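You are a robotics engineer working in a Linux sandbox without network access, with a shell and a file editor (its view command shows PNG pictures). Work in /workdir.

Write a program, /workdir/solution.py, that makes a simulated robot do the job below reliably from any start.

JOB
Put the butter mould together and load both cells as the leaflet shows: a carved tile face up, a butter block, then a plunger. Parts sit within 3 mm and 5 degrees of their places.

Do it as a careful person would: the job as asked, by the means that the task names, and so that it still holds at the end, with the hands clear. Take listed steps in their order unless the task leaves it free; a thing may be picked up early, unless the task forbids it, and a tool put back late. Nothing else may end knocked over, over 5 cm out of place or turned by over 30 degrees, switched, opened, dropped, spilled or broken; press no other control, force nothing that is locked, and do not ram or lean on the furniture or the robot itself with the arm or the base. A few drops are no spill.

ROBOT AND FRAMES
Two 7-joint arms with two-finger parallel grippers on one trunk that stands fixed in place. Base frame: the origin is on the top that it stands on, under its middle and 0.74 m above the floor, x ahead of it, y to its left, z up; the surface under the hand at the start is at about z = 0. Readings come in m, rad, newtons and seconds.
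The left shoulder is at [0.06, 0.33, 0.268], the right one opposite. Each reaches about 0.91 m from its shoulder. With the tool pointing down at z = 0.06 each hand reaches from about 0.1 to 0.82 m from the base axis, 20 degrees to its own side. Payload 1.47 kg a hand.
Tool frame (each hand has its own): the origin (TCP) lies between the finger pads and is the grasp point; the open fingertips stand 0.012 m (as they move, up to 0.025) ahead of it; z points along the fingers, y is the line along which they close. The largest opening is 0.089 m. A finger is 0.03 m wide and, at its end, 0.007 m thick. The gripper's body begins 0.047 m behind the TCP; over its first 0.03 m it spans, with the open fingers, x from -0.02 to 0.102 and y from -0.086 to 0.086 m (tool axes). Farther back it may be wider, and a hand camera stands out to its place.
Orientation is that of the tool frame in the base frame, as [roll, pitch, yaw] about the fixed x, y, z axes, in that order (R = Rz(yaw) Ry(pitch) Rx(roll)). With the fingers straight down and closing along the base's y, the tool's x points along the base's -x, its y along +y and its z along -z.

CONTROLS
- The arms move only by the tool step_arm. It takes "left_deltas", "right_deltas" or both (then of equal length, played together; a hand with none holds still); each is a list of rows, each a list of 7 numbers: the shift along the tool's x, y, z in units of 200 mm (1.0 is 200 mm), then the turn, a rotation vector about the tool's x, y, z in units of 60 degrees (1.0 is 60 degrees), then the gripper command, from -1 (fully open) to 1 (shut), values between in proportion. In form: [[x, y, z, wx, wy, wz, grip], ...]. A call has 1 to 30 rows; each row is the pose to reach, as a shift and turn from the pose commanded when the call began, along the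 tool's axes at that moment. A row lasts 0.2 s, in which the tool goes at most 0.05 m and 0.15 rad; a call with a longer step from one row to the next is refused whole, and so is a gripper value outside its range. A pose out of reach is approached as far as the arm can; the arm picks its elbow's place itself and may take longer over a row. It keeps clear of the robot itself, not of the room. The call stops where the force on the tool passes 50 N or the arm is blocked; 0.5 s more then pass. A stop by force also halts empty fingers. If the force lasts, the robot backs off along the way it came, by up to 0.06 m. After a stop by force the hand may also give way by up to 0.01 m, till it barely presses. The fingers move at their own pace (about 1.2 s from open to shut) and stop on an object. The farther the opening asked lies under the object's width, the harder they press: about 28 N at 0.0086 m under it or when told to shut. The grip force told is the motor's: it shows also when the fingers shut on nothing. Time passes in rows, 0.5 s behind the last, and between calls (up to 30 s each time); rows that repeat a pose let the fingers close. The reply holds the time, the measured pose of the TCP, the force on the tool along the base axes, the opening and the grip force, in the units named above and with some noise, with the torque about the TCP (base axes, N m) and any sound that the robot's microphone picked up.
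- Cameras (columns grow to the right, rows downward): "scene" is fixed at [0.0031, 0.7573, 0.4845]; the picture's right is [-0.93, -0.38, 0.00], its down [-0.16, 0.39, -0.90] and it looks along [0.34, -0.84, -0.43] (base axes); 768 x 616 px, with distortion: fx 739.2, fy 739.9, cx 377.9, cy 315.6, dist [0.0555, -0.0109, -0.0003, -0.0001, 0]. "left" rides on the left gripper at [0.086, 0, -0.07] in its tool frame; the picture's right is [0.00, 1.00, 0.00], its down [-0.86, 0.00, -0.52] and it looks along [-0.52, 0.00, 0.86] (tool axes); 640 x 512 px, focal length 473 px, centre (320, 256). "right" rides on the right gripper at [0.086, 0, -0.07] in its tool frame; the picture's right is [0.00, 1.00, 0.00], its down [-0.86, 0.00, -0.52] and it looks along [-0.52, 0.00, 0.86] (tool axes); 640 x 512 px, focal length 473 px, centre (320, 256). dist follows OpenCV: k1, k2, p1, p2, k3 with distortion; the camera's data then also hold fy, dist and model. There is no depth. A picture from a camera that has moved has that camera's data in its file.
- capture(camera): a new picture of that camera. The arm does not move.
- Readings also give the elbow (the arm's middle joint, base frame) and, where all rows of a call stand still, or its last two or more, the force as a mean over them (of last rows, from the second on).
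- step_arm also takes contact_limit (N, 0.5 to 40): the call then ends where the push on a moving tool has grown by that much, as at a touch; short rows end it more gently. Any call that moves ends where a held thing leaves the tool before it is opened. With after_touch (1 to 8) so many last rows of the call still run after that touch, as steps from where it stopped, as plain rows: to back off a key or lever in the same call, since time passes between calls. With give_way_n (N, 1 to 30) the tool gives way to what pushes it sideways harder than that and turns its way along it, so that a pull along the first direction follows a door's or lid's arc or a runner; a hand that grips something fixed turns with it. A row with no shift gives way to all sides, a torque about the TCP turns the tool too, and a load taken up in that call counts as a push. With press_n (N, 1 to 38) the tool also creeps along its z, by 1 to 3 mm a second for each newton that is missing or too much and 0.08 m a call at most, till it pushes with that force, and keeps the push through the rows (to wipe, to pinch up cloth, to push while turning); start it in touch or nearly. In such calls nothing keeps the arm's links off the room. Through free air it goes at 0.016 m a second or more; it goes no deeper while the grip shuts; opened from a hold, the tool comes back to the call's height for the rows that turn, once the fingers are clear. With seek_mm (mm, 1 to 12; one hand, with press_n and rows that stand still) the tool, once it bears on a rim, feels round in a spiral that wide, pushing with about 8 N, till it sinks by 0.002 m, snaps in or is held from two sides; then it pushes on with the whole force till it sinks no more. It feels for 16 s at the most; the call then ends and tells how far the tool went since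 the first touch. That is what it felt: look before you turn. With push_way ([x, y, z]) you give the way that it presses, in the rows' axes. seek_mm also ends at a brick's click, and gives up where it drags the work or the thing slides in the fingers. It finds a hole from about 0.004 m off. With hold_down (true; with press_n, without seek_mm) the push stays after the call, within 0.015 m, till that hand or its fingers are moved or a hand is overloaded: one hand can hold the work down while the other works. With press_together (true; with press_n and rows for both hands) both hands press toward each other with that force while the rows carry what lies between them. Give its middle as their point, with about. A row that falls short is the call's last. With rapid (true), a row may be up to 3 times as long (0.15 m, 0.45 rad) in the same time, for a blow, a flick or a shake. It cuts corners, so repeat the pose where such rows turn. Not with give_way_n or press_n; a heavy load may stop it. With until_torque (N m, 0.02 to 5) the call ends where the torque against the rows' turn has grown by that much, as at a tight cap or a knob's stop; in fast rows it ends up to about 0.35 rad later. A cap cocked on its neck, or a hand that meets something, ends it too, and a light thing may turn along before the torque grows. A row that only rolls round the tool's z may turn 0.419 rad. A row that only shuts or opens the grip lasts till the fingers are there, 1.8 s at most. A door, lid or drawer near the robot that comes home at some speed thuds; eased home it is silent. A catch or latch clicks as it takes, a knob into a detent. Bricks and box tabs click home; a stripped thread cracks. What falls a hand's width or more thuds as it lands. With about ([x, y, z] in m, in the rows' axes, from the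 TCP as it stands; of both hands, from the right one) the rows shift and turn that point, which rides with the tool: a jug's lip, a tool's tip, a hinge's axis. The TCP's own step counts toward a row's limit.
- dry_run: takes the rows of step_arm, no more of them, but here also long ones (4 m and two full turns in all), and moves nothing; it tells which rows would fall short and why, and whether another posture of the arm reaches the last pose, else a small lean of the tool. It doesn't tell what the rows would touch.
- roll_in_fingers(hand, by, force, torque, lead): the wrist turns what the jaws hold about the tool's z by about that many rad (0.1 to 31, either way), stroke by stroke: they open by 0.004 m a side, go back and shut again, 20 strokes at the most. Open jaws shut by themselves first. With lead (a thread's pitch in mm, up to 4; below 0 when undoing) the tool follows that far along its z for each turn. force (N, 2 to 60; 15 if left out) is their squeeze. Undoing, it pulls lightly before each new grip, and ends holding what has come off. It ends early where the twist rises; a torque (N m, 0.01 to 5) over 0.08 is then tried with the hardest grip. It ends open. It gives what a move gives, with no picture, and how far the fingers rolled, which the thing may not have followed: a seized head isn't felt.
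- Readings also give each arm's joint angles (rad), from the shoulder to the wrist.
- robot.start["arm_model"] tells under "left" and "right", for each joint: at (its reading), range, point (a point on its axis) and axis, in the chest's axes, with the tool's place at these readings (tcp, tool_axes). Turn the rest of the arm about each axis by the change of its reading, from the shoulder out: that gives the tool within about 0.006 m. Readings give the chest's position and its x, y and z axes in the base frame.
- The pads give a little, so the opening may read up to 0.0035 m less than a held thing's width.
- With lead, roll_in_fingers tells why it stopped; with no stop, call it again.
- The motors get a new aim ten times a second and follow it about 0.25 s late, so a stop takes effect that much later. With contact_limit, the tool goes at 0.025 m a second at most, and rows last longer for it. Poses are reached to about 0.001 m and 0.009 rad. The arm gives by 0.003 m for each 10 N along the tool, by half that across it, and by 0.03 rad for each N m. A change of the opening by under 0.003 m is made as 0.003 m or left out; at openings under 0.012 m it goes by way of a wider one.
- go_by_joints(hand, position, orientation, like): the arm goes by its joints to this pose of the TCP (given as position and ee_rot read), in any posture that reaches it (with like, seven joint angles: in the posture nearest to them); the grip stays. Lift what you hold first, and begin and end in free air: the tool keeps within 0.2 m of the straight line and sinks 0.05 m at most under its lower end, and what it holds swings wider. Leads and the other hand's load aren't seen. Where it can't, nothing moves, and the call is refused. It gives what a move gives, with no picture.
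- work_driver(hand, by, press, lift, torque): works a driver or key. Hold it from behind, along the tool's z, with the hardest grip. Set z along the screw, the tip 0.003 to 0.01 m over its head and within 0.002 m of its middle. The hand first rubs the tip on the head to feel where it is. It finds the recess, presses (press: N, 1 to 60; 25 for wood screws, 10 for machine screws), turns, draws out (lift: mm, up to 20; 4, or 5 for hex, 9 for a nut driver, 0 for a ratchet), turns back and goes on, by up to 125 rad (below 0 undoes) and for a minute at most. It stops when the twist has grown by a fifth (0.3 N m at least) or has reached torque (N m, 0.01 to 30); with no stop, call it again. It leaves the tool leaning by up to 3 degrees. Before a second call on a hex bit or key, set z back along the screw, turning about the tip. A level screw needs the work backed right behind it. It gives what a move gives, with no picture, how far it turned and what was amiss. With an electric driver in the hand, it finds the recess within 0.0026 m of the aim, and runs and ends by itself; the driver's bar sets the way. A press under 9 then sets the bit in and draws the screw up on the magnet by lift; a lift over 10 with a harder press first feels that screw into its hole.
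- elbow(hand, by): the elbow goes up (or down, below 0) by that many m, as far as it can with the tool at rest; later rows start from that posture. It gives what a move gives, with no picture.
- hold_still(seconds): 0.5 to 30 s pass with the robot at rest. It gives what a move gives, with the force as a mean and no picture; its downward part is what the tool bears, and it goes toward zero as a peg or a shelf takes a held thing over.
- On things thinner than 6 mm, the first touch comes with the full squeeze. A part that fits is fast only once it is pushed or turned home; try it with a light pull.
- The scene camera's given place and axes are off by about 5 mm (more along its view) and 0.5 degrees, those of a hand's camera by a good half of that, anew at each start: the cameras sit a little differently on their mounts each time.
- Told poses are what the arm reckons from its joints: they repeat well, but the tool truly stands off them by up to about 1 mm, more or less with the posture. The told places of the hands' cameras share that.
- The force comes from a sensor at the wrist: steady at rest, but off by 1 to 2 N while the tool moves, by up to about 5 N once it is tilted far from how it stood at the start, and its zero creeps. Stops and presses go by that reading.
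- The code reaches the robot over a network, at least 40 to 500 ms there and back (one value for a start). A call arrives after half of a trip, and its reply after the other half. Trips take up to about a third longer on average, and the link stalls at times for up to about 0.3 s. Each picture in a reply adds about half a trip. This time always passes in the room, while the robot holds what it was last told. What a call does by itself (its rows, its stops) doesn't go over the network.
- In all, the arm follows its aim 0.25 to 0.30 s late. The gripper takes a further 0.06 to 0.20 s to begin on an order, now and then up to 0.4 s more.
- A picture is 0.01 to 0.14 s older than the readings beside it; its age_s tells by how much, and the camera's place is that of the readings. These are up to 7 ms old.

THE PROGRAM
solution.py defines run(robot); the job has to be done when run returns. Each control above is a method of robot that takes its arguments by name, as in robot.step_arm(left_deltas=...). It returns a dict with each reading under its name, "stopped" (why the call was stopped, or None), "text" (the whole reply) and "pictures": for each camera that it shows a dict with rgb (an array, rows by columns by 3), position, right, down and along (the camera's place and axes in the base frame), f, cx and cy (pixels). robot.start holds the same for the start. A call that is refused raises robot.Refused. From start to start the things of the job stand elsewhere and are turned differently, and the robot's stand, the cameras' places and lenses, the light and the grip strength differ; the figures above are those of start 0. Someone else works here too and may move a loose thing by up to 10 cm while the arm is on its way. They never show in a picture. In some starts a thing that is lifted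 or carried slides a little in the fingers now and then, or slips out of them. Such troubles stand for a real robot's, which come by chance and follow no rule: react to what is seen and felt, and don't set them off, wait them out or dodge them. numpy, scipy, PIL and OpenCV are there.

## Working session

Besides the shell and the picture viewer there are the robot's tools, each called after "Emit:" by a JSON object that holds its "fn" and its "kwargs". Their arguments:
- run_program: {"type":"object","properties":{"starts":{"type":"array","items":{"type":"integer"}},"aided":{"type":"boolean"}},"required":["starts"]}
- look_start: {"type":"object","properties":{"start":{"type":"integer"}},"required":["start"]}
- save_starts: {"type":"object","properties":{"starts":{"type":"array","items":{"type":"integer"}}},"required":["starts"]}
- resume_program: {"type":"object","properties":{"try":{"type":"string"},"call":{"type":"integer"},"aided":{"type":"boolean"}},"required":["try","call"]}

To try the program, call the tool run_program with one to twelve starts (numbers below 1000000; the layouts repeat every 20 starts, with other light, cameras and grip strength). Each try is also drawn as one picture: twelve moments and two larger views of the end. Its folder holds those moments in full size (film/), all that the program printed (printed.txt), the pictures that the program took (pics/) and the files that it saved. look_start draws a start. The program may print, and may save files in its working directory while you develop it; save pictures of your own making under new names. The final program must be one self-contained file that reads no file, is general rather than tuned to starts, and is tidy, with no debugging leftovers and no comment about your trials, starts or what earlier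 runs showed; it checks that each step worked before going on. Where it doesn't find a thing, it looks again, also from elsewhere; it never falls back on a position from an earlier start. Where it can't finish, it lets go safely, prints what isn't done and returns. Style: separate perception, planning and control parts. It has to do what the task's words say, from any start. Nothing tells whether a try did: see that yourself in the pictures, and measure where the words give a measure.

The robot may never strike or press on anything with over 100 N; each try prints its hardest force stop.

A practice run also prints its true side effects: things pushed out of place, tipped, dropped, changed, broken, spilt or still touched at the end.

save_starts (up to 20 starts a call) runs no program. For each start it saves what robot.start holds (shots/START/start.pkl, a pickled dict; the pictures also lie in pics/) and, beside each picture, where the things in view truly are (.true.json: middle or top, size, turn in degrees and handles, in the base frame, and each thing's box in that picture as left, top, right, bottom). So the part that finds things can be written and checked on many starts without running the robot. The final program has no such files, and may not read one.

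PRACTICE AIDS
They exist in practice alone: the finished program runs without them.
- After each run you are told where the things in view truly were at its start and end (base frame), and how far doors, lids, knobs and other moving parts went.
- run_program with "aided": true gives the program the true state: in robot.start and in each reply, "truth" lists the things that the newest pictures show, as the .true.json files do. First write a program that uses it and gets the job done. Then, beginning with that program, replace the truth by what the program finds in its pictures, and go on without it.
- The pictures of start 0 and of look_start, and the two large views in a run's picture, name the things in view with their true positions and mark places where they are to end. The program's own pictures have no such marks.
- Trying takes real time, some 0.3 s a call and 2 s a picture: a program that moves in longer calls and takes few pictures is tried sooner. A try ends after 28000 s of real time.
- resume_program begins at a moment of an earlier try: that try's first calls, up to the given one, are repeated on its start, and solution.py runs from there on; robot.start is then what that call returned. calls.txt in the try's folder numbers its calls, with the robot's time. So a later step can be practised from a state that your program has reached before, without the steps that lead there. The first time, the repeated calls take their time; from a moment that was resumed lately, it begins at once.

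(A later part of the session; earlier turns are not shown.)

```bash
cd /workdir; cat src/30_perception.py
```

```text
# ---------------------------------------------------------------- perception

def camera_pose(data):
    axes = np.array([data["right"], data["down"], data["along"]], float).T
    return make_pose(1000 * np.array(data["position"]), Rotation.from_matrix(axes).as_matrix())


def chroma(rgb):
    """Hue-like and saturation-like coordinates that do not change with brightness."""
    logs = np.log(rgb + 8.0)
    return np.stack([logs[..., 0] - logs[..., 1], logs[..., 1] - logs[..., 2]], -1)


class Camera:
    """A hand's camera: its place on the tool as told and as calibrated, and its colour cast."""

    def __init__(self, data, tool):
        self.told_mount = inverse(tool) @ camera_pose(data)
        self.mount = self.told_mount
        self.cast = np.zeros(2)

    def colour_match(self, shape, rgb):
        """How like a shape's colour these are, from 0 to 1; glare makes a colour paler, shade deeper."""
        colours = chroma(rgb) - self.cast
        depth = np.clip(colours @ shape.colour / (shape.colour @ shape.colour), 0.7, 1.2)
        return np.exp(-((colours - depth[..., None] * shape.colour) ** 2).sum(-1) / (2 * 0.1 ** 2))


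class Picture:
    """One picture of a hand's camera, with the pose and opening of the hand that took it."""

    def __init__(self, data, camera, opening):
        self.camera, self.opening = camera, opening
        self.tool = camera_pose(data) @ inverse(camera.told_mount)
        self.focal = data["f"]
        self.centre = np.array([data["cx"], data["cy"]]) - 0.5
        self.image = cv2.GaussianBlur(np.asarray(data["rgb"], np.float32), (0, 0), 0.7)
        self.size = np.array(self.image.shape[1::-1])

    @property
    def pose(self):
        return self.tool @ self.camera.mount

    def project(self, points):
        seen = apply(inverse(self.pose), points)
        return seen[..., :2] / np.maximum(seen[..., 2:], 1.0) * self.focal + self.centre

    def on_plane(self, pixels, height):
        rays = np.c_[(pixels - self.centre) / self.focal, np.ones(len(pixels))] @ self.pose[:3, :3].T
        eye = self.pose[:3, 3]
        return eye + rays * ((height - eye[2]) / np.minimum(rays[:, 2], -0.3))[:, None]

    def sample(self, pixels, image=None, interpolation=cv2.INTER_LINEAR):
        grid = np.ascontiguousarray(pixels, np.float32).reshape(len(pixels), -1, 2)
        values = cv2.remap(self.image if image is None else image, grid, None, interpolation,
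                           borderMode=cv2.BORDER_REPLICATE)
        return values.reshape(*pixels.shape[:-1], -1)

    def shows(self, points, others=()):
        """Which points lie in the frame and are hidden neither by the fingers nor by the other things."""
        pixels = self.project(points)
        clear = ((pixels > 6) & (pixels < self.size - 7)).all(1)
        screens = [(self.tool, finger_boxes(self.opening), 1.0)]
        screens += [(other.pose, other.shape.boxes, 0.5) for other in others]
        for pose, boxes, margin in screens:
            if clear.any():
                local = inverse(pose)
                clear[clear] = ~rays_hit(apply(local, self.pose[:3, 3]), apply(local, points[clear]), boxes, margin)
        return clear

    def visible_edges(self, shape, pose, others):
        """The edge pieces in sight, without those that stand on something, where shade blurs them."""
        points = apply(pose, shape.points)
        clear = self.shows(points, others)
        eye = apply(inverse(pose), self.pose[:3, 3])
        clear &= ~rays_hit(eye, shape.points, shape.boxes, -0.05)
        clear &= points[:, 2] > TRAY_FLOOR + 3
        return np.flatnonzero(clear)

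    def find_edges(self, points, spans, reach, softness):
        """For each edge piece, the likeliest step in colour across it: offset, normal and contrast.

        Softness, at least 1, is the width in pixels over which a piece's step is spread.
        """
        pixels = self.project(points)
        along = self.project(points + spans) - pixels
        normals = along[:, ::-1] * [-1, 1] / (np.linalg.norm(along, axis=1, keepdims=True) + 1e-9)
        offsets = softness[:, None] * np.arange(-reach - 1, reach + 1.01, 0.5)
        across = offsets[:, :, None] + (softness[:, None, None] - 1) * np.array([0, 2, -3, 1, -2, 3, -1]) / 2.5
        grid = (pixels[:, None, None] + normals[:, None, None] * across[..., None]
                + along[:, None, None] * np.linspace(-0.85, 0.85, 7)[:, None])
        profiles = self.sample(grid, interpolation=cv2.INTER_CUBIC).mean(2)
        steps = np.linalg.norm(profiles[:, 2:] - profiles[:, :-2], axis=2)
        before, here, after, offsets = steps[:, :-2], steps[:, 1:-1], steps[:, 2:], offsets[:, 2:-2]
        nearness = np.exp(-(offsets / (reach + softness[:, None] - 1)) ** 2)
        merit = (here > before) * (here >= after) * np.minimum(here, 20) * nearness * (nearness > 0.1)
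        best = np.arange(len(points)), merit.argmax(1)
        before, here, after = before[best], here[best], after[best]
        finer = np.clip(0.25 * (before - after) / np.minimum(before - 2 * here + after, -1e-6), -0.25, 0.25)
        return offsets[best] + softness * finer, normals, here * (merit[best] > 0)

    def colour_of(self, shape, pose, others=()):
        """The median colour where the picture shows the thing, or None."""
        points = apply(pose, shape.inner)
        points = points[points[:, 2] > points[:, 2].max() - 1.5]
        points = points[self.shows(points, others)]
        return np.median(self.sample(self.project(points)), 0) if len(points) > 3 else None


class Fit:
    """A fitted pose with the share of its edges in sight that the pictures bear out.

    In support each piece of edge counts alike; in outline_support short edges count for more.
    """

    def __init__(self, pose, support=0.0, outline_support=0.0, count=0):
        self.pose, self.support, self.outline_support, self.count = pose, support, outline_support, count


def fit_pose(pictures, shape, pose, others, frame, spread, reaches, calibrate=False):
    """Fits a shape's edges to the pictures.

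    The pose may change by about spread, a twist in the axes of frame; reaches are the search widths of the rounds.
    With calibrate, the mount of the pictures' camera is fitted along with it.
    """
    prior, camera, local = pose, pictures[0].camera, inverse(frame)
    mount_spread = np.r_[[3.0] * 3, [rad(0.35)] * 3] if calibrate else np.full(6, 1e-9)
    stiffness = 1 / np.r_[spread, mount_spread] ** 2
    for reach in reaches:
        rows, offsets, contrasts, shares, blurs = [], [], [], [], []
        for picture in pictures:
            index = picture.visible_edges(shape, pose, others)
            if len(index) == 0:
                continue
            points, crease = shape.outline(apply(inverse(pose), picture.pose[:3, 3]), index)
            points = apply(pose, points)
            seen = apply(inverse(picture.pose), points)
            scale = picture.focal / seen[:, 2]
            softness = np.clip(0.55 * shape.rounding * scale * crease, 1, 6)
            offset, normal, contrast = picture.find_edges(points, shape.spans[index] @ pose[:3, :3].T, reach, softness)
            pull = scale[:, None] * np.c_[normal, -(normal * seen[:, :2]).sum(1) / seen[:, 2]]
            turned = pull @ (local @ picture.pose)[:3, :3].T
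            rows.append(np.c_[turned, np.cross(apply(local, points), turned), -pull, -np.cross(seen, pull)])
            shares.append(np.bincount(shape.edge_of[index])[shape.edge_of[index]])
            blurs.append(np.hypot(0.2, scale * (0.06 + shape.rounding * (0.07 + 0.2 * crease))))
            offsets.append(offset)
            contrasts.append(contrast)
        if sum(map(len, offsets)) < 6:
            return Fit(pose)
        rows, offsets, contrasts, shares, blurs = map(np.concatenate, (rows, offsets, contrasts, shares, blurs))
        weights = np.clip((contrasts - 2) / 10, 0, 1) / (0.16 + shares * blurs ** 2)
        tolerances = 0.5 + 2 * blurs
        away = np.r_[to_twist(local @ pose @ inverse(prior) @ frame), np.zeros(6)]
        if calibrate:
            away[6:] = to_twist(inverse(camera.told_mount) @ camera.mount)
        step = np.zeros(12)
        for width in (reach, reach / 2, reach / 4, reach / 4):
            misses = (offsets - rows @ step) / np.maximum(width, 0.6 * tolerances)
            trust = weights / (1 + misses ** 2) ** 2
            step = np.linalg.solve(rows.T @ (rows * trust[:, None]) + np.diag(stiffness),
                                   rows.T @ (trust * offsets) - stiffness * away)
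        pose = frame @ from_twist(step[:6]) @ local @ pose
        if calibrate:
            camera.mount = camera.mount @ from_twist(step[6:])
    agrees = (np.abs(offsets - rows @ step) < tolerances) * np.clip((contrasts - 2) / 5, 0, 1)
    return Fit(pose, float(agrees.mean()), float(np.average(agrees, weights=shares ** -0.7)), len(offsets))


def fit_resting(pictures, shape, pose, others, play=8.0, **options):
    """Fits a thing that stands on something level: it may have slid and turned, but hardly tilted."""
    spread = [play, play, 2.0, rad(0.05), rad(0.05), rad(play)]
    return fit_pose(pictures, shape, pose, others, shift(*apply(pose, shape.centre)), spread, **options)


def edge_field(image, faint):
    """Edge directions as doubled angles, so that light-to-dark and dark-to-light agree."""
    gx, gy = (cv2.Sobel(image, cv2.CV_32F, dx, 1 - dx, scale=0.125) for dx in (1, 0))
    xx, xy, yy = (gx * gx).sum(2), (gx * gy).sum(2), (gy * gy).sum(2)
    return np.dstack([xx - yy, 2 * xy]) / (xx + yy + faint ** 2)[..., None]


def sweep_plane(picture, shape, floor, most, cell=1.5):
    """Poses at which the outline and colour of an upright shape's top face show in the picture."""
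    points, spans = shape.points + [0, 0, floor], shape.spans
    height = points[np.abs(spans[:, 2]) < 1e-6, 2].max()
    top = (points[:, 2] > height - 1) & (np.abs(spans[:, 2]) < 1e-6)
    points, lengthwise = points[top, :2], np.abs(spans[top, 0]) > 1e-6
    every = max(1, len(points) // 45)
    points, lengthwise = points[::every], lengthwise[::every]
    face = shape.inner + [0, 0, floor]
    face = face[np.abs(face[:, 2] - height + 2) < 1.5, :2]
    face = face[np.linspace(0, len(face) - 1, 15).astype(int)]

    corners = picture.on_plane(np.array([[0, 0], [1, 0], [0, 1], [1, 1]]) * picture.size, height)[:, :2]
    low = np.maximum(corners.min(0), picture.pose[:2, 3] - 380)
    high = np.minimum(corners.max(0), picture.pose[:2, 3] + 380)
    xs, ys = np.meshgrid(np.arange(low[0], high[0], cell), np.arange(low[1], high[1], cell))
    pixels = picture.project(np.dstack([xs, ys, np.full_like(xs, height)]))
    framed = ((pixels > 2) & (pixels < picture.size - 3)).all(2)
    plan = picture.sample(pixels)
    margin = int(shape.radius / cell) + 2
    field = cv2.GaussianBlur(edge_field(plan, 3.0), (0, 0), 0.8) * framed[..., None]
    field = np.pad(field, [(margin, margin), (margin, margin), (0, 0)])
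    colour = np.pad(picture.camera.colour_match(shape, plan) * framed, margin).astype(np.float32)

    def gather(image, offsets, signs):
        total = np.zeros(xs.shape, np.float32)
        for (i, j), sign in zip(np.rint(offsets / cell).astype(int) + margin, signs):
            (np.add if sign else np.subtract)(total, image[j:j + xs.shape[0], i:i + xs.shape[1]], out=total)
        return total / len(offsets)

    best, best_yaw = np.zeros(xs.shape), np.zeros(xs.shape)
    for yaw in np.arange(0, min(shape.symmetry, np.pi), min(4.0 / shape.radius, rad(5))):
        spin = turn(z=yaw)[:2, :2].T
        across = field @ np.float32([np.cos(2 * yaw), np.sin(2 * yaw)])
        score = gather(across, points @ spin, ~lengthwise) * gather(colour, face @ spin, np.ones(len(face)))
        best_yaw[score > best] = yaw
        best = np.maximum(best, score)
    peaks = np.argwhere((best == ndimage.maximum_filter(best, 9)) & (best > 0.15))
    peaks = sorted(map(tuple, peaks), key=lambda p: -best[p])[:most]
    flips = (0, np.pi) if shape.symmetry > np.pi else (0,)
    return [shift(xs[p], ys[p], floor) @ turn(z=best_yaw[p] + flip) for p in peaks for flip in flips]


def sweep_space(pictures, shape, floor, most, cell=2.5, layer=5.0):
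    """Poses at which a shape shows in pictures from above, however it lies or leans on a floor of that height."""
    eyes = np.array([picture.pose[:2, 3] for picture in pictures])
    xs, ys = np.meshgrid(*[np.arange(low - 180, high + 180, cell) for low, high in zip(eyes.min(0), eyes.max(0))])
    margin = int(shape.radius / cell) + 2
    images = [cv2.GaussianBlur(picture.image, (0, 0), 1.2) for picture in pictures]

    @functools.cache
    def slice_at(level):
        edges, colour, views = 0, 0, 0.3
        for picture, image in zip(pictures, images):
            pixels = picture.project(np.dstack([xs, ys, np.full_like(xs, floor + level * layer)]))
            framed = ((pixels > 2) & (pixels < picture.size - 3)).all(2)
            plan = picture.sample(pixels, image)
            edges = edges + framed * (edge_field(plan, 5.0) @ [1, 1j])
            colour = colour + framed * picture.camera.colour_match(shape, plan)
            views = views + framed
        return np.pad(edges / views, margin).astype(np.complex64), np.pad(colour / views, margin).astype(np.float32)

    def gather(kind, points):
        places = np.rint(points / [cell, cell, layer]).astype(int) + [margin, margin, 0]
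        return sum(slice_at(level)[kind][j:j + xs.shape[0], i:i + xs.shape[1]] for i, j, level in places)

    best, best_pose, poses = np.zeros(xs.shape), np.zeros(xs.shape, int), []
    for rest in shape.rests():
        eye = apply(inverse(rest), np.array([0, 0, 400.0]))
        spans = shape.spans @ rest[:3, :3].T
        level = np.abs(spans[:, 2]) < 0.8 * np.linalg.norm(spans, axis=1)
        index = np.flatnonzero(level & ~rays_hit(eye, shape.points, shape.boxes, -0.05)
                               & (apply(rest, shape.points)[:, 2] > 3))
        index = index[np.linspace(0, len(index) - 1, 40).astype(int)]
        ways = np.abs(shape.spans[index]).argmax(1)
        face = shape.body[~rays_hit(eye, shape.body, shape.boxes, -0.05)]
        face = 0.85 * face[np.linspace(0, len(face) - 1, 12).astype(int)] + 0.15 * shape.centre
        for yaw in np.arange(0, 2 * np.pi, min(5.0 / shape.radius, rad(8))):
            pose = turn(z=yaw) @ rest
            points = apply(pose, shape.points[index])
            edges = sum(gather(0, points[ways == k]) * complex(-np.exp(-2j * np.arctan2(pose[1, k], pose[0, k])))
                        for k in set(ways)).real / len(index)
            score = edges * np.sqrt(gather(1, apply(pose, face)) / len(face))
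            best_pose[score > best] = len(poses)
            best = np.maximum(best, score)
            poses.append(pose)
    peaks = np.argwhere((best == ndimage.maximum_filter(best, 3)) & (best > 0.12))
    peaks = sorted(map(tuple, peaks), key=lambda p: -best[p])[:most]
    DBG.peaks = [best[p] for p in peaks]  #DBG
< truncated lines 273-314 >
...n chosen


def detect(pictures, wanted, known):
    found = []
    for camera in {picture.camera for picture in pictures}:
        own = [picture for picture in pictures if picture.camera is camera]
        for shape, count in wanted.items():
            found += candidates(own, shape, known, count) if count > 0 else []
    return likeliest(found, wanted)


def fit_lying(pictures, shape, pose, others, play=8.0, **options):
    """Fits a thing that may lie any way."""
    spread = [play] * 3 + [rad(play)] * 3
    return fit_pose(pictures, shape, pose, others, shift(*apply(pose, shape.centre)), spread, **options)


def detect_fallen(pictures, shape, known, floor, guesses):
    """Things of a shape that two or more of the pictures show lying any way, apart from the known things."""
    found, tried = [], 0
    for pose in [*guesses, *sweep_space(pictures, shape, floor, 200)]:
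        taken = known + [thing for thing in found if thing.score > 0.85]
        if tried > 30 or any(overlap(Thing(shape, pose), other) > 0.2 for other in taken):
            continue
        showing = [picture for picture in pictures if picture.shows(apply(pose, shape.points), known).mean() > 0.2]
        for start in lookalikes(shape, pose) if len(showing) > 1 else ():
            tried += 1
            fit = fit_lying(showing, shape, start, known, reaches=(8, 6, 4, 3, 2, 2))
            thing = Thing(shape, shape.turned_over(fit.pose) if shape.reversible and fit.pose[2, 2] < 0 else fit.pose,
                          score=np.median([likeness(picture, shape, fit, known) for picture in showing]))
            if thing.score > 0.6: print('   fallen?', floor, tried, thing.centre.round(), round(np.degrees(tilt_of(thing.pose))), round(fit.support, 2), round(thing.score, 2), fit.count)  #DBG
            if fit.count > 0.2 * len(shape.points) and all(overlap(thing, other) < 0.08 for other in known):
                found.append(thing)
    return found


def calibrate(pictures):
    """Finds a camera's true mount and colour cast from pictures of the base; gives the base's pose, or None."""
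    camera = pictures[0].camera
    camera.mount = camera.told_mount
    rows, places = [], []
    for picture in pictures:
        for thing in detect([picture], {BASE: 1}, []):
            rows.append(np.c_[np.eye(3)[:, :2], -picture.pose[:3, :3]])
            places.append(thing.pose[:3, 3])
            yaw = yaw_of(thing.pose)
    if len(rows) < 3:
        return None
    solution = np.linalg.lstsq(np.vstack(rows), np.concatenate(places), rcond=None)[0]
    camera.mount = camera.mount @ shift(*solution[2:])
    pose = shift(*solution[:2]) @ turn(z=yaw)
    spread = [5, 5, 0.3, rad(0.03), rad(0.03), rad(3)]
    fit = fit_pose(pictures, BASE, pose, [], pose, spread, (6, 4, 3, 2, 2, 2), calibrate=True)
    print('calibrated', tw(inverse(camera.told_mount) @ camera.mount), round(fit.support, 2), fit.pose[:3, 3].round(1))  #DBG
    if fit.support < 0.85:
        camera.mount = camera.told_mount
        return None
    colours = [picture.colour_of(BASE, fit.pose) for picture in pictures]
    camera.cast = np.median([chroma(colour) for colour in colours if colour is not None], 0) - BASE.colour
    return fit.pose


def edge_scores(picture, shape, poses, blur):
    """A quick measure, for many poses close to the first, of how well a shape's edges lie on the picture's."""
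    field = cv2.GaussianBlur(edge_field(picture.image, 3.0), (0, 0), blur)
    eye = apply(inverse(poses[0]), picture.pose[:3, 3])
    index = np.flatnonzero(~rays_hit(eye, shape.points, shape.boxes, -0.05))
    points, _ = shape.outline(eye, index)
    shared = np.bincount(shape.edge_of[index])[shape.edge_of[index]]
    scores = []
    for pose in poses:
        pixels = picture.project(apply(pose, points))
        along = (picture.project(apply(pose, points + shape.spans[index])) - pixels) @ [1, 1j]
        values = picture.sample(pixels, field) @ [1, 1j]
        weights = picture.shows(apply(pose, points)) / np.sqrt(shared)
        scores.append(-(values * np.exp(-2j * np.angle(along))).real @ weights / (weights.sum() + 3))
    return np.array(scores)


def fit_held(picture, shape, in_hand, others, knocked):
    """Where a held part is in the tool's frame. It may have slid down and, if knocked, turned between the pads."""
    pose = picture.tool @ in_hand
    across = picture.tool[:3, 1]
    axes = np.c_[np.cross(across, -pose[:3, 2]), across, -pose[:3, 2]]
    pads = make_pose(apply(picture.tool, np.array([0, 0, fingertip_reach(picture.opening) - 8])),
                     Rotation.from_matrix(axes).as_matrix())
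    roll, yaw = (rad(1), rad(4)) if shape is PLUNGER else (rad(0.15), rad(0.5))
    tight, wide = [0.6, 0.7, 3, roll, rad(0.3), yaw], [4, 0.7, 4, roll, rad(4), yaw]

    def likely_slides(sideways, pitches, count):
        poses = [pads @ shift(x, 0, z) @ turn(y=rad(pitch)) @ inverse(pads) @ pose
                 for x, z, pitch in itertools.product(sideways, range(-6, 23, 2), pitches)]
        return [poses[k] for k in np.argsort(-edge_scores(picture, shape, [pose, *poses], 3.0)[1:])[:count]]

    starts = [(start, tight) for start in [pose, *likely_slides([0], [0], 3)]]
    if knocked:
        starts += [(start, wide) for start in likely_slides(range(-10, 11, 2), range(-18, 19, 3), 6)]
    fits = [fit_pose([picture], shape, start, others, pads, spread, (9, 6, 4, 3, 3)) for start, spread in starts]

    def merit(fit):
        slide = np.abs(to_twist(inverse(pads) @ fit.pose @ inverse(pose) @ pads))
        return fit.outline_support - min(0.25, 0.04 * slide[0] + 2.5 * slide[4]) - min(0.05, 0.02 * slide[2])

    best = max(fits, key=merit)
    for name, f in (('tight', max(fits[:4], key=merit)), ('wide ', max(fits[4:] or [None], key=lambda f: f and merit(f)))):  #DBG
        if f: print('   held', name, tw(inverse(pads) @ f.pose @ inverse(pose) @ pads), round(f.support, 2), round(f.outline_support, 2), f.count, '*' * (f is best))  #DBG
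    best.pose = inverse(picture.tool) @ best.pose
    return best


def shows_carving(picture, pose):
    """Tells whether the upper face of a tile shows a fine pattern."""
    across = np.arange(-19, 19.1, 0.5)
    points = np.stack(np.meshgrid(across, across, [TILE.high[2]]), -1)[:, :, 0]
    shade = np.log(picture.sample(picture.project(apply(pose, points))).sum(2) + 24)
    pattern = np.abs(cv2.GaussianBlur(shade, (0, 0), 1.5) - cv2.GaussianBlur(shade, (0, 0), 5))
    print('   carving', np.median(pattern).round(3), pattern.mean().round(3))  #DBG
    return np.median(pattern) > 0.016


def locate_butter(picture, seat):
    """The butter's pose in its cell, from right above, or None. Its outline is where yellow turns to brown."""
    outward = np.arange(16, 29.6, 0.2)
    rows, borders = [], []
    for angle, middle in itertools.product(np.arange(4) * np.pi / 2, (-12, 0, 12)):
        strip = np.stack(np.meshgrid(outward, middle + np.arange(-5, 6), [37.5]), -1)[:, :, 0]
        points = apply(seat @ turn(z=angle), strip)
        hue = chroma(picture.sample(picture.project(points)).mean(0))[:, 0]
        brown = hue > hue[:10].mean() + 0.055
        if brown.any() and picture.shows(points[:, -1]).all():
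            rows.append([np.cos(angle), np.sin(angle), -middle, 1])
            borders.append(outward[brown.argmax()])
    if len(rows) < 9:
        return None
    x, y, yaw, half = solution = np.linalg.lstsq(rows, borders, rcond=None)[0]
    scatter = np.std(np.array(rows) @ solution - borders)
    print('   butter', solution.round(2), scatter.round(2), len(rows))  #DBG
    return seat @ shift(x, y) @ turn(z=yaw) if abs(half - 24.5) < 2 and scatter < 1 else None


class Scene:
    """What is known of the kit: the base, the parts seated in it and the loose ones."""

    def __init__(self):
        self.base, self.seated, self.loose = None, [], []

    def things(self, *without):
        return [t for t in [self.base, *self.seated, *self.loose] if t is not None and t not in without]

    def unseated(self):
        return {shape: len(self.free_places(shape)) for shape in LEAFLET}

    def free_places(self, shape):
        return [place for place in LEAFLET[shape] if not any(thing.place is place for thing in self.seated)]

    def walls(self):
        return [thing for thing in self.seated if thing.shape is WALL]

    def leaning_walls(self):
        return [wall for wall in self.walls() if tilt_of(wall.pose) > rad(2)]

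    def mould(self):
        """The base or, once the walls hide much of it, base and frame as one shape; and the other seated parts."""
        frame = [thing for thing in self.seated if thing.shape in (WALL, BOARD, YOKE)]
        if len(frame) < 2:
            return BASE, self.seated
        boxes = [BASE.boxes] + [np.sort(apply(thing.place, thing.shape.boxes), axis=1).round(2) for thing in frame]
        return (Shape("mould", np.vstack(boxes), np.pi, BASE.colour, rounding=0.7, spacing=5.0),
                [thing for thing in self.seated if thing not in frame])

    def same_way_round(self, pose):
        """Of the base's two like ends, each keeps its name."""
        turned = self.base and abs(wrap(yaw_of(pose) - yaw_of(self.base.pose))) > np.pi / 2
        return pose @ turn(z=np.pi) if turned else pose

    def move_base(self, pose):
        """Moves the base with all that is in it."""
        change = self.same_way_round(pose) @ inverse(self.base.pose)
        for thing in [self.base, *self.seated]:
            thing.pose = change @ thing.pose

    def track_base(self, picture, extra=()):
        """Corrects the mould's pose by a picture; tells whether the picture shows it about there."""
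        shape, contents = self.mould()
        level = shift(*self.base.pose[:2, 3]) @ turn(z=yaw_of(self.base.pose))
        spread = [3, 3, 0.5, rad(0.03), rad(0.03), rad(2)]
        fit = fit_pose([picture], shape, level, [*contents, *extra], level, spread, (8, 5, 3, 2, 2))
        print('   base', tw(inverse(self.base.pose) @ fit.pose), round(fit.support, 2), fit.count)  #DBG
        if fit.support > 0.5:
            self.move_base(fit.pose)
        return fit.support > 0.5

    def track_walls(self, picture, extra=()):
        """Corrects where the seated walls stand within the play of their slots, in which they may also lean."""
        for wall in self.walls():
            prior, others = self.base.pose @ wall.place, [*self.things(wall), *extra]
            spread, reaches = [0.9, 0.4, 0.15, rad(0.4), rad(0.03), rad(0.2)], (5, 3, 2, 2)
            fit = fit_pose([picture], WALL, prior, others, prior, spread, reaches)
            if fit.support < 0.7:
                spread[3] = rad(1)
                starts = [prior @ turn(x=roll) for roll in rad([2.5, 5, -2.5, -5])]
                best = max((fit_pose([picture], WALL, start, others, prior, spread, reaches) for start in starts),
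                           key=lambda each: each.support)
                fit = best if best.support > fit.support + 0.25 else fit
            print('   wall', tw(inverse(prior) @ fit.pose), round(fit.support, 2), fit.count)  #DBG
            if fit.support > 0.5:
                wall.pose = fit.pose

    def find_base(self, pictures, extra=()):
        """Looks for the mould all over the pictures, by its base and by its walls."""
        shape, contents = self.mould()
        fits = []
        for picture in pictures:
            poses = sweep_plane(picture, BASE, 0.0, 6)
            if shape is not BASE:
                place = self.walls()[0].place
                poses += [pose @ inverse(place) for pose in sweep_plane(picture, WALL, place[2, 3], 4)]
            for pose in [*map(self.same_way_round, poses), *([self.base.pose] if self.base else [])]:
                hiding = [Thing(t.shape, pose @ inverse(self.base.pose) @ t.pose) for t in contents] + list(extra)
                fit = fit_resting([picture], shape, pose, hiding, reaches=(7, 5, 3, 2))
                if fit.count > 0.15 * len(BASE.points):
                    fits.append((likeness(picture, BASE, fit, hiding) if shape is BASE else fit.support, fit.pose))
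        score, pose = max(fits, key=lambda entry: entry[0], default=(0, None))
        print('find base', np.sort([f[0] for f in fits])[::-1].round(2))  #DBG
        if score > 0.62:
            self.base = self.base or Thing(BASE, pose)
            self.move_base(pose)
        return score > 0.62

    def find_loose(self, pictures):
        """Renews the list of loose parts where the pictures reach."""
        wanted = self.unseated()
        found = detect(pictures, wanted, [self.base, *self.seated])
        unseen = [thing for thing in self.loose
                  if not any(picture.shows(apply(thing.pose, thing.shape.inner)).mean() > 0.8 for picture in pictures)
                  and all(overlap(thing, other) < 0.03 for other in found)]
        self.loose = likeliest(found + unseen, wanted)
        print('loose', [(t.shape.name[-4:], t.pose[:3, 3].round().astype(int).tolist(), round(float(t.score), 2)) for t in self.loose])  #DBG

    def find_fallen(self, pictures, shape):
        """Adds the parts of a shape that have fallen over, onto the mould or into a place of theirs."""
        free = self.free_places(shape)
        known = [thing for thing in self.things() if thing.shape is not shape or thing in self.seated]
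        for floor in (3, 14, 30, 42, 72, 98, 82):
            found = detect_fallen(pictures, shape, known, floor, [self.base.pose @ place for place in free])
            fallen = [thing for thing in found if not thing.upright or thing.pose[2, 3] > 8]
            self.loose = likeliest(self.loose + fallen, self.unseated())
            if sum(thing.shape is shape and thing.score >= 0.8 for thing in self.loose) == len(free):
                break
        for place, thing in itertools.product(free, [thing for thing in self.loose if thing.shape is shape]):
            if is_placed(shape, thing.pose, self.base.pose @ place, 5.0 if shape is BUTTER else 3.0):
                self.loose.remove(thing)
                self.seated.append(Thing(shape, self.base.pose @ place, place))
        print('fallen', [(t.shape.name[-4:], t.centre.round().astype(int).tolist(), round(np.degrees(tilt_of(t.pose))), round(float(t.score), 2)) for t in self.loose if t.shape is shape])  #DBG

    def fit_seated(self, picture, thing):
        """Fits a part at its place in the mould; gives None where the picture does not show it well."""
        spread = [2, 2, 2, rad(2), rad(2), rad(3)]
        fit = fit_pose([picture], thing.shape, thing.pose, self.things(thing), thing.pose, spread, (10, 7, 5, 3, 2))
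        distance, angle = misplacement(thing.shape, fit.pose, self.base.pose @ thing.place)  #DBG
        print('   check', tw(inverse(thing.pose) @ fit.pose), round(fit.support, 2), fit.count, round(distance, 1), round(np.degrees(angle), 1))  #DBG
        return fit.pose if fit.support > 0.65 and fit.count > 12 else None
```

```bash
cd /workdir; cat src/40_planning.py
```

```text
# ------------------------------------------------------------------ planning

FINGERS_DOWN = turn(y=np.pi)
SHOULDER_HEIGHT, SHOULDER_RADIUS = 268.0, 90.0
WRIST_BEHIND, WRIST_ASIDE = 247.0, 76.0


def hand_pose(position, heading, lean=0.0):
    """The hand pointing down, its camera looking toward the heading, its fingers leaning that way."""
    return shift(*position) @ turn(z=heading) @ turn(y=-lean) @ FINGERS_DOWN


def heading_of(pose):
    return np.arctan2(-pose[0, 1], pose[1, 1])


def viewpoint(camera, target, distance, heading, slant):
    """The hand's pose from which its camera sees the target at that distance and slant."""
    along = camera.mount[:3, 2]
    hand = hand_pose((0, 0, 0), heading, slant - np.arctan2(-along[0], along[2]))
    return shift(*(np.asarray(target) - apply(hand @ camera.mount, np.array([0, 0, distance])))) @ hand


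class Linkage:
    """An arm's joints as the robot describes them. From a plain posture the hand gets everywhere along lines."""

    PLAIN = np.array([0.2, 0, 0, 2.1, 0, 1, -1])
    LOW, HIGH = np.array([[-2.2, -1.2, -2.2, 0.1, -2.6, -0.5, -2.8], [2.2, 1.9, 2.2, 3.05, 2.6, 2.9, 2.8]])

    def __init__(self, model):
        self.at, self.points, self.axes = np.array(model["at"]), 1000 * np.array(model["point"]), model["axis"]
        self.tool = make_pose(1000 * np.array(model["tcp"]), np.transpose(model["tool_axes"]))

    def tool_pose(self, joints):
        pose = shift(z=SHOULDER_HEIGHT)
        for point, rotation in zip(self.points, Rotation.from_rotvec((joints - self.at)[:, None] * self.axes).as_matrix()):
            pose = pose @ make_pose(point - rotation @ point, rotation)
        return pose @ self.tool

    def is_wound_up(self, joints):
        return ((joints < self.LOW) | (joints > self.HIGH))[[0, 1, 2, 4, 5]].any()

    def plain_posture(self, goal):
        """The plainest joint angles that bring the tool to the goal, or None."""
        def misses(joints):
            miss = to_twist(inverse(goal) @ self.tool_pose(joints)) / [100, 100, 100, 1, 1, 1]
            return np.r_[miss, 0.03 * (joints - self.PLAIN)[:6]]

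        fits = [optimize.least_squares(misses, np.r_[self.PLAIN[:6], last], bounds=(self.LOW, self.HIGH), max_nfev=30)
                for last in (-2, 0, 2)]
        best = min(fits, key=lambda fit: fit.cost)
        return best.x if np.linalg.norm(best.fun[:6]) < 0.02 else None


class Handling:
    """How a kind of part is gripped and fitted.

    side: the hand whose tray it comes on; depth: how far below its top the fingertips reach;
    width: its thickness there; gaps: air between part and open finger when picking and when letting go;
    entry, home: heights above its place at which it first meets the mould, and under which it is safely in;
    play: room along x and y there; lowest: height under which the fingertips would meet the mould;
    press: how far under its place it is aimed; squeeze: by how much the opening asked lies under the width;
    setback: grip behind its middle, so that the camera sees both of its ends.
    """

    def __init__(self, side, depth, width, gaps, entry, home, play, lowest=0, press=4, squeeze=10, setback=0):
        self.side, self.depth, self.width, self.gaps = side, depth, width, gaps
        self.entry, self.home, self.play, self.lowest, self.press = entry, home, np.array(play), lowest, press
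        self.squeeze, self.setback = squeeze, setback


HANDLING = {
    TILE: Handling("right", depth=12, width=52, gaps=(5.5, 5), entry=4, home=2, play=(1.2, 1.5)),
    WALL: Handling("left", depth=27, width=14, gaps=(8, 6), entry=10, home=4, play=(1.0, 0.5)),
    BOARD: Handling("left", depth=21, width=10, gaps=(9, 6), entry=66, home=4, play=(1.0, 0.7), setback=4),
    YOKE: Handling("left", depth=10.5, width=16, gaps=(8, 1.7), entry=28, home=5.5, play=(1.2, 0.8), lowest=94.5),
    BUTTER: Handling("right", depth=14, width=50, gaps=(5.5, 4), entry=62, home=42, play=(1.0, 1.0), lowest=98.5,
                     squeeze=3.9),
    PLUNGER: Handling("right", depth=21, width=28, gaps=(8, 6), entry=22, home=4, play=(1.1, 1.1), press=0),
}
NUDGES = [(0, 0), (0, 0), (1, 0), (0, 0.9), (-1, 0), (0, -0.9), (0, 0), (1.8, 0), (0, 1.6), (-1.8, 0), (0, -1.6)]


def hand_boxes(opening):
    return np.vstack([finger_boxes(opening), [box((-20, 102), 86, (-77, -47)), box((-40, 125), 60, (-130, -77))]])


@functools.cache
def hand_points(opening):
    boxes = hand_boxes(opening)
    return np.vstack([fill_boxes(boxes[:-2], 6.0), fill_boxes(boxes[-2:], 14.0)])


def clearance(points, things):
    """The least distance of the points from the table and from the things."""
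    near = [t for t in things if np.linalg.norm(points[::20] - t.centre, axis=1).min() < t.shape.radius + 40]
    return min([points[:, 2].min()] + [box_distance(apply(inverse(t.pose), points), t.shape.boxes).min() for t in near])


def fingertip_height(hand, opening):
    return apply(hand, hand_points(opening))[:, 2].min()


def strain(arm, hand):
    """How awkward a pose is: the last joint near a stop, or the elbow nearly folded or stretched."""
    wrist = arm.wrist_for(hand)
    way = apply(hand, np.array([0, 0, -WRIST_BEHIND])) - [*arm.shoulder, SHOULDER_HEIGHT]
    along = way @ hand[:3, 2]
    span = np.hypot(along, np.sqrt(way @ way - along ** 2) - WRIST_ASIDE)
    return (4 * max(0, rad(35) - wrist) + 0.3 * abs(wrist - rad(130)) + 3 * max(0, wrist - rad(290))
            + max(0, 166 - span) / 6 + max(0, span - 590) / 8)


class Grasp:
    """A hand's pose in a part's frame, with the part's width between the pads and a cost for a poor hold."""

    def __init__(self, shape, pose, width, cost, fitting):
        self.pose, self.width, self.cost, self.fitting = pose, width, cost, fitting
        self.opened = min(width + 2 * (HANDLING[shape].gaps[0] if fitting else 4.5), FULL_OPENING - 1)
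        self.closed = max(0, width - HANDLING[shape].squeeze)


def fitting_grasps(shape, leans=rad([0, 6, 12, 18, 24, -6, -12, -18]), slides=(0,)):
    """The grasps from above with which a part can be fitted; a leaning hand grips less deep, as a corner leads."""
    handling = HANDLING[shape]
    grasps = []
    for angle, lean, slide in itertools.product(np.arange(0, 6, min(shape.symmetry, np.pi)), leans, slides):
        fingertips = shift(z=shape.high[2] - handling.depth + 11 * abs(np.sin(lean))) @ turn(z=angle)
        pose = fingertips @ hand_pose((handling.setback + slide, 0, 0), 0, lean) @ shift(z=-fingertip_reach(handling.width))
        grasps.append(Grasp(shape, pose, handling.width, 4 * abs(lean) + abs(slide) / 10, fitting=True))
    return grasps


def lifting_grasps(thing):
    """Grasps on two opposite faces of a fallen part, square to a side that faces upward or with the hand upright."""
    shape, grasps, ways = thing.shape, [], []
    for axes in Rotation.create_group("O").as_matrix():
        down = -thing.pose[2, :3] @ axes
        ways += [axes] if down[2] > 0.69 else []
        if down[2] > 0.69 and abs(down[0]) > 0.2:
            ways.append(axes @ turn(y=np.arctan2(down[0], down[2]))[:3, :3])
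    for axes in ways:
        points = fill_boxes(shape.boxes, 2.0) @ axes
        for x, spare in itertools.product(np.arange(points[:, 0].min(), points[:, 0].max(), 6.0), (2, 5)):
            band = points[np.abs(points[:, 0] - x) < 15]
            tip = min(band[:, 2].min() + 22, band[:, 2].max() - spare)
            if tip - band[:, 2].min() < 4.9:
                continue
            held = band[band[:, 2] <= tip]
            low, high = held[:, 1].min(), held[:, 1].max()
            pads = [held[np.abs(held[:, 1] - side) < 0.5, 0] for side in (low, high)]
            hold = min(pad.max() for pad in pads) - max(pad.min() for pad in pads)
            if high - low < 78 and hold > 7:
                pose = make_pose(rotation=axes) @ shift(x, (low + high) / 2, tip - fingertip_reach(high - low))
                off_centre = abs(x - shape.centre @ axes[:, 0])
                grasps.append(Grasp(shape, pose, high - low, 20 / hold + off_centre / 20 + spare / 4, fitting=False))
    return grasps


def choose_taking_grasp(shape, giving, opening):
    """The fitting grasp that keeps clear of another hand, posed in the part's frame; None if none does."""
    options = []
    for grasp in fitting_grasps(shape, leans=[0], slides=(0, -5, 5, -10, 10) if shape in (WALL, YOKE) else (0,)):
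        room = box_distance(apply(inverse(giving) @ grasp.pose, hand_points(grasp.opened)), hand_boxes(opening)).min()
        if room > 3 and giving[:3, 2] @ grasp.pose[:3, 2] < 0.5:
            options.append((grasp.cost - min(room, 12) / 4, grasp))
    return min(options, key=lambda option: option[0], default=(0, None))[1]


def can_be_taken_over(shape, grasp):
    """Tells whether the other hand can take a part out of a grasp; of a plain block, either end may become its top."""
    ends = [np.eye(4), shape.turned_over(np.eye(4))] if shape.reversible else [np.eye(4)]
    return any(choose_taking_grasp(shape, end @ grasp.pose, grasp.opened) for end in ends)


def meeting_poses(shape, spot, left, right):
    """Poses of a part high over a spot at which two hands, posed in its frame, come at it each from its own side."""
    across = right[:3, 2] - left[:3, 2]
    upward = -(right[:3, 2] + left[:3, 2])
    opposed = np.linalg.norm(upward) < 0.5
    upward = left[:3, 0] if opposed else upward
    rotation = Rotation.align_vectors([[0, 1, 0], [0, 0, 1]], [across, upward])[0].as_matrix()
    return [shift(*spot, 300) @ turn(y=rad(pitch)) @ make_pose(rotation=rotation) @ shift(*-shape.centre)
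            for pitch in ((10, 80, -80, 170) if opposed else (0, -20, -40, 20))]


def seatings(shape, place, in_hand):
    """The poses that equal a place by the part's symmetry and leave the fingers closing along its y."""
    poses = [place @ turn(z=angle) for angle in np.arange(0, 2 * np.pi - 0.1, shape.symmetry)]
    return [pose for pose in poses if abs((inverse(place) @ pose @ inverse(in_hand))[1, 1]) > 0.7]


def choose_grasp(arms, thing, place, others):
    """The arm and the grasp with room for the hand and an easy reach at both ends, or None for a part out of reach.

    A fallen part may need a grasp from which the other hand takes it over.
    """
    shape = thing.shape
    grasps = [grasp for grasp in fitting_grasps(shape) if (thing.pose @ grasp.pose)[2, 2] < -0.69]
    if not thing.upright:
        grasps += [grasp for grasp in lifting_grasps(thing) if can_be_taken_over(shape, grasp)]
    options = []
    for arm, grasp in itertools.product(arms, grasps):
        hand = thing.pose @ grasp.pose
        points = apply(hand, hand_points(grasp.opened))
        cost = strain(arm, hand) + grasp.cost + 12 * (arm.side != HANDLING[shape].side)
        if grasp.fitting:
            cost += min(strain(arm, pose @ grasp.pose) for pose in seatings(shape, place, inverse(grasp.pose)))
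        else:
            tips = fingertip_height(hand, grasp.width)
            cost += 6 + 2 * max(0, thing.body[:, 2].min() + 1 - tips) + 0.4 * max(0, TRAY_RAILS - tips)
        for other in arms:
            distance = np.linalg.norm(points[:, :2] - other.shoulder, axis=1).min()
            cost += max(0, SHOULDER_RADIUS + 40 * (other is not arm) - distance) / 5
        cost += 8 * sum(abs(hand[:3, 1] @ tried[:3, 1]) > 0.9 and np.linalg.norm(hand[:2, 3] - tried[:2, 3]) < 20
                        and hand[2, 3] < tried[2, 3] + 2 for tried in arm.touched)
        cost += 4 * sum(np.linalg.norm(to_twist(inverse(tried) @ hand) / [20, 20, 20, 0.1, 0.1, 0.1]) < 1.4
                        for tried in arm.unreached)
        if cost < 60:
            room = clearance(points, others)
            options.append((cost + 1.5 * max(0, 4 - room) + 3 * max(0, -room), arm, grasp))
    DBG.options = options  #DBG
    DBG.cost = min([option[0] for option in options] + [99])  #DBG
    return min(options, key=lambda option: option[0], default=None)


def approach_of(thing, hand, outward):
    """The way back from a hand's grasping pose that is nearest to outward, and how far along it the fingers are clear."""
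    way = outward - (outward @ hand[:3, 1]) * hand[:3, 1]
    way /= np.linalg.norm(way)
    fingers = apply(hand, fill_boxes(finger_boxes(HANDLING[thing.shape].width), 40.0))
    return way, (thing.body @ way).max() - (fingers @ way).min()


def choose_touch(arm, thing, opening):
    """The hand's pose with its fingertips on the middle of a thing's top, as upright as the arm allows."""
    options = []
    for quarter_turns, lean in itertools.product(range(4), rad([0, 6, 12, 18, -6, -12, -18])):
        hand = thing.pose @ hand_pose((0, 0, 0), quarter_turns * np.pi / 2, lean) @ shift(z=10 - fingertip_reach(opening))
        hand = shift(z=thing.body[:, 2].max() - fingertip_height(hand, opening)) @ hand
        options.append((strain(arm, hand) + 6 * abs(lean), hand))
    return min(options, key=lambda option: option[0])[1]


def choose_pinch(arm, seat):
    """The hand's pose with its fingers on either side of a seated wall's top, one of them in a cell."""
    grasps = fitting_grasps(WALL, leans=rad([0, 6, 12, 18, -6, -12, -18]), slides=(-33, 33))
    options = [(shift(z=14) @ seat @ grasp.pose, grasp.cost) for grasp in grasps]
    return min(options, key=lambda option: strain(arm, option[0]) + option[1])[0]


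def seat_for(scene, shape, place):
    """Where a part has to go: boards and yokes follow the walls, which have play in their slots."""
    if shape not in (BOARD, YOKE):
        return scene.base.pose @ place
    walls = [inverse(scene.base.pose) @ wall.pose for wall in scene.walls()]
    low, high = sorted((apply(wall, np.array([place[0, 3] * np.sign(wall[0, 0]), 0, 76])) for wall in walls),
                       key=lambda end: end[1])
    middle, way = (low + high) / 2, high - low
    return scene.base.pose @ shift(middle[0], middle[1], place[2, 3]) @ turn(z=np.arctan2(way[1], way[0]))
```

```bash
cd /workdir; cat src/50_control.py
```

```text
# ------------------------------------------------------------------- control

class Arm:
    """Moves one hand. Rows count from the commanded pose, so an estimate of that is kept."""

    STEP, SWING, ROWS = 40.0, 0.13, 30

    def __init__(self, robot, side):
        self.robot, self.side = robot, side
        self.sign = 1 if side == "left" else -1
        self.shoulder = np.array([60.0, 330.0 * self.sign])
        self.reading = robot.start
        self.aim, self.aim_weight = self.pose, 1
        self.opening_asked = FULL_OPENING
        self.camera = Camera(robot.start["pictures"][side], self.pose)
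        self.linkage = Linkage(robot.start["arm_model"][side])
        self.touched, self.unreached = [], []

    @property
    def pose(self):
        rotation = Rotation.from_euler("xyz", self.reading[self.side + "_ee_rot"]).as_matrix()
        return make_pose(1000 * np.array(self.reading[self.side + "_position"]), rotation)

    @property
    def joints(self):
        return np.array(self.reading[self.side + "_joint angles"])

    @property
    def opening(self):
        return 1000 * self.reading[self.side + "_grip_width"]

    @property
    def force(self):
        return np.array(self.reading[self.side + "_contact_force"])

    @property
    def gripping(self):
        return self.reading[self.side + "_gripper_force"] > 1.2 and self.opening > self.opening_asked + 0.2

    def azimuth(self, position):
        way = np.asarray(position)[:2] - self.shoulder
        return np.arctan2(way[1], way[0])

    def way_out(self, position, radius):
        """The level shift that puts a position at least that far from the shoulder."""
        way = np.asarray(position)[:2] - self.shoulder
        return way * max(0, radius / np.linalg.norm(way) - 1)

    def wrist_for(self, pose):
        """Turn of the wrist that a pose needs: 0 to 2 pi between the last joint's two stops."""
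        return (self.sign * (heading_of(pose) - self.azimuth(pose[:3, 3])) + rad(15)) % (2 * np.pi) - rad(15)

    def wrist_now(self):
        joint = self.joints[6] + np.pi
        return joint + wrap(self.wrist_for(self.pose) - joint)

    def call(self, control, **arguments):
        """Calls one of the robot's controls; tells whether it ran to its end."""
        try:
            self.reading = control(**arguments)
        except self.robot.Refused as refusal:
            print("Refused:", refusal)
            return False
        if self.reading["stopped"]: print('   stopped:', self.reading["stopped"][:95], self.pose[:3, 3].round(1), self.force, round(self.opening, 1))  #DBG
        return not self.reading["stopped"]

    def lose_aim(self):
        self.aim, self.aim_weight = self.pose, 0

    def play(self, poses, **options):
        """Goes through the poses, one a row; tells whether it came to their end."""
        grip = float(np.clip(1 - 2 * self.opening_asked / FULL_OPENING, -1, 1))
        for first in range(0, len(poses), self.ROWS):
            chunk = poses[first:first + self.ROWS]
            twists = [to_twist(inverse(self.aim) @ pose) for pose in chunk]
            rows = [[*(t[:3] / 200).tolist(), *(t[3:] / rad(60)).tolist(), grip] for t in twists]
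            if not self.call(self.robot.step_arm, **{self.side + "_deltas": rows}, **options):
                self.lose_aim()
                return False
            self.aim = chunk[-1]
        return True

    def line(self, goal, step=None, wrist=None):
        """Poses along the straight way to the goal; the wrist keeps between its stops."""
        start = self.aim
        swing = wrap(heading_of(goal) - heading_of(start))
        if wrist is not None:
            rough = (self.sign * (wrist - self.wrist_now())
                     + self.azimuth(goal[:3, 3]) - self.azimuth(start[:3, 3]))
            swing = rough + wrap(swing - rough)
        lean = Rotation.from_matrix((inverse(turn(z=swing) @ start) @ goal)[:3, :3]).as_rotvec()
        way = goal[:3, 3] - start[:3, 3]
        count = int(max(np.linalg.norm(way) / (step or self.STEP),
                        (abs(swing) + np.linalg.norm(lean)) / self.SWING)) + 1
        return [make_pose(start[:3, 3] + s * way, (turn(z=s * swing) @ start @ turn(*(s * lean)))[:3, :3])
                for s in np.arange(1, count + 1) / count]

    def move(self, goal, step=None, wrist=None):
        """A move through free air; tells whether the goal was reached."""
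        for _ in range(2):
            poses = self.line(goal, step, wrist)
            for first in range(0, len(poses), 18):
                last = [goal] if first + 18 >= len(poses) else []
                if not self.play(poses[first:first + 18] + last):
                    return False
            miss = to_twist(inverse(self.aim) @ self.pose)
            if np.linalg.norm(miss[:3]) < 3 and np.linalg.norm(miss[3:]) < rad(1.5):
                self.aim_weight = min(self.aim_weight + 1, 6)
                self.aim = self.aim @ from_twist(miss / self.aim_weight)
                return True
            print('short', self.side, goal[:3, 3].round(), miss.round(2), self.reading[self.side + "_joint angles"])  #DBG
            self.lose_aim()
        return False

    def travel(self, goal):
        return self.move(goal, wrist=self.wrist_for(goal))

    def rise_to(self, height, step=None):
        return self.aim[2, 3] >= height or self.move(shift(z=height - self.aim[2, 3]) @ self.aim, step)

    def feel(self, goal, step, limit):
        """Goes straight toward the goal in short rows; tells whether it met something."""
        return not self.play(self.line(goal, step), contact_limit=limit)

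    def seek(self, force):
        """Bears down on a rim and feels round for the slot beside it."""
        down = (-self.aim[2, :3]).tolist()
        self.play([self.aim] * 3, press_n=force, seek_mm=2.5, push_way=down)
        self.lose_aim()

    def wipe(self, change, force):
        """Presses down lightly and keeps that push while the hand's pose undergoes a change."""
        down = (-self.aim[2, :3]).tolist()
        self.play([self.aim] * 6, press_n=force, push_way=down)
        self.lose_aim()
        goal = change @ self.aim
        self.play(self.line(goal, 0.6) + [goal] * 2, press_n=force, push_way=down)
        self.lose_aim()

    def back_off(self, way=UP):
        self.play([shift(*(distance * way)) @ self.aim for distance in (2, 5, 9, 14, 20, 28, 40, 55, 55)])

    def is_at(self, goal):
        if np.linalg.norm(self.pose[:3, 3] - goal[:3, 3]) < 3:
            return True
        self.lose_aim()
        return False

    def swing(self, goal, posture):
        angles = Rotation.from_matrix(goal[:3, :3]).as_euler("xyz")
        done = self.call(self.robot.go_by_joints, hand=self.side, position=(goal[:3, 3] / 1000).tolist(),
                         orientation=angles.tolist(), like=posture.tolist())
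        print('   swing', self.side, goal[:3, 3].round(), posture.round(2), done, self.joints)  #DBG
        self.lose_aim()
        return done

    def swing_to(self, goal):
        """Goes by its joints to a pose high in the air, if need be in stages; tells whether it got there."""
        posture = self.linkage.plain_posture(goal)
        if posture is None:
            return False
        for share in (0.5, 0.3, 0.5, 0.2, None):
            if self.swing(goal, posture) or share is None:
                break
            between = self.joints + share * (posture - self.joints)
            stage = self.linkage.tool_pose(between)
            stage[:3, 3] = np.clip(stage[:3, 3], (230, -500, 270), (550, 500, 550))
            self.swing(stage, between)
        return np.linalg.norm(to_twist(inverse(goal) @ self.pose) / [9, 9, 9, 0.1, 0.1, 0.1]) < 1

    def swing_home(self):
        self.swing_to(hand_pose((380, 250 * self.sign, 300), rad(110) * self.sign))

    def untwist(self):
        """Brings an arm that has wound itself up back to a plain posture."""
        if self.linkage.is_wound_up(self.joints):
            print('untwist', self.joints)  #DBG
            self.rise_to(280)
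            if self.pose[2, 3] > 225:
                self.swing_home()

    def settle(self, goal, misfit):
        """Comes at the goal anew until the misfit is under 1, as each approach ends a little differently."""
        self.move(goal)
        for attempt in range(14):
            if misfit(self.pose) < 1 + 0.06 * attempt:
                break
            way = 2.4 * attempt
            aside = shift(2 * np.cos(way), 2 * np.sin(way), 2) @ goal @ turn(z=rad(1.1) * np.cos(1.7 * way))
            self.play([aside])
            self.move(goal)
        print('   settled', attempt, round(misfit(self.pose), 2))  #DBG

    def set_opening(self, opening):
        self.opening_asked = opening
        self.play([self.aim] * 2)

    def picture(self):
        data = self.robot.capture(camera=self.side)
        DBG.picture(self, data)  #DBG
        return Picture(data["pictures"][self.side], self.camera, self.opening)
```

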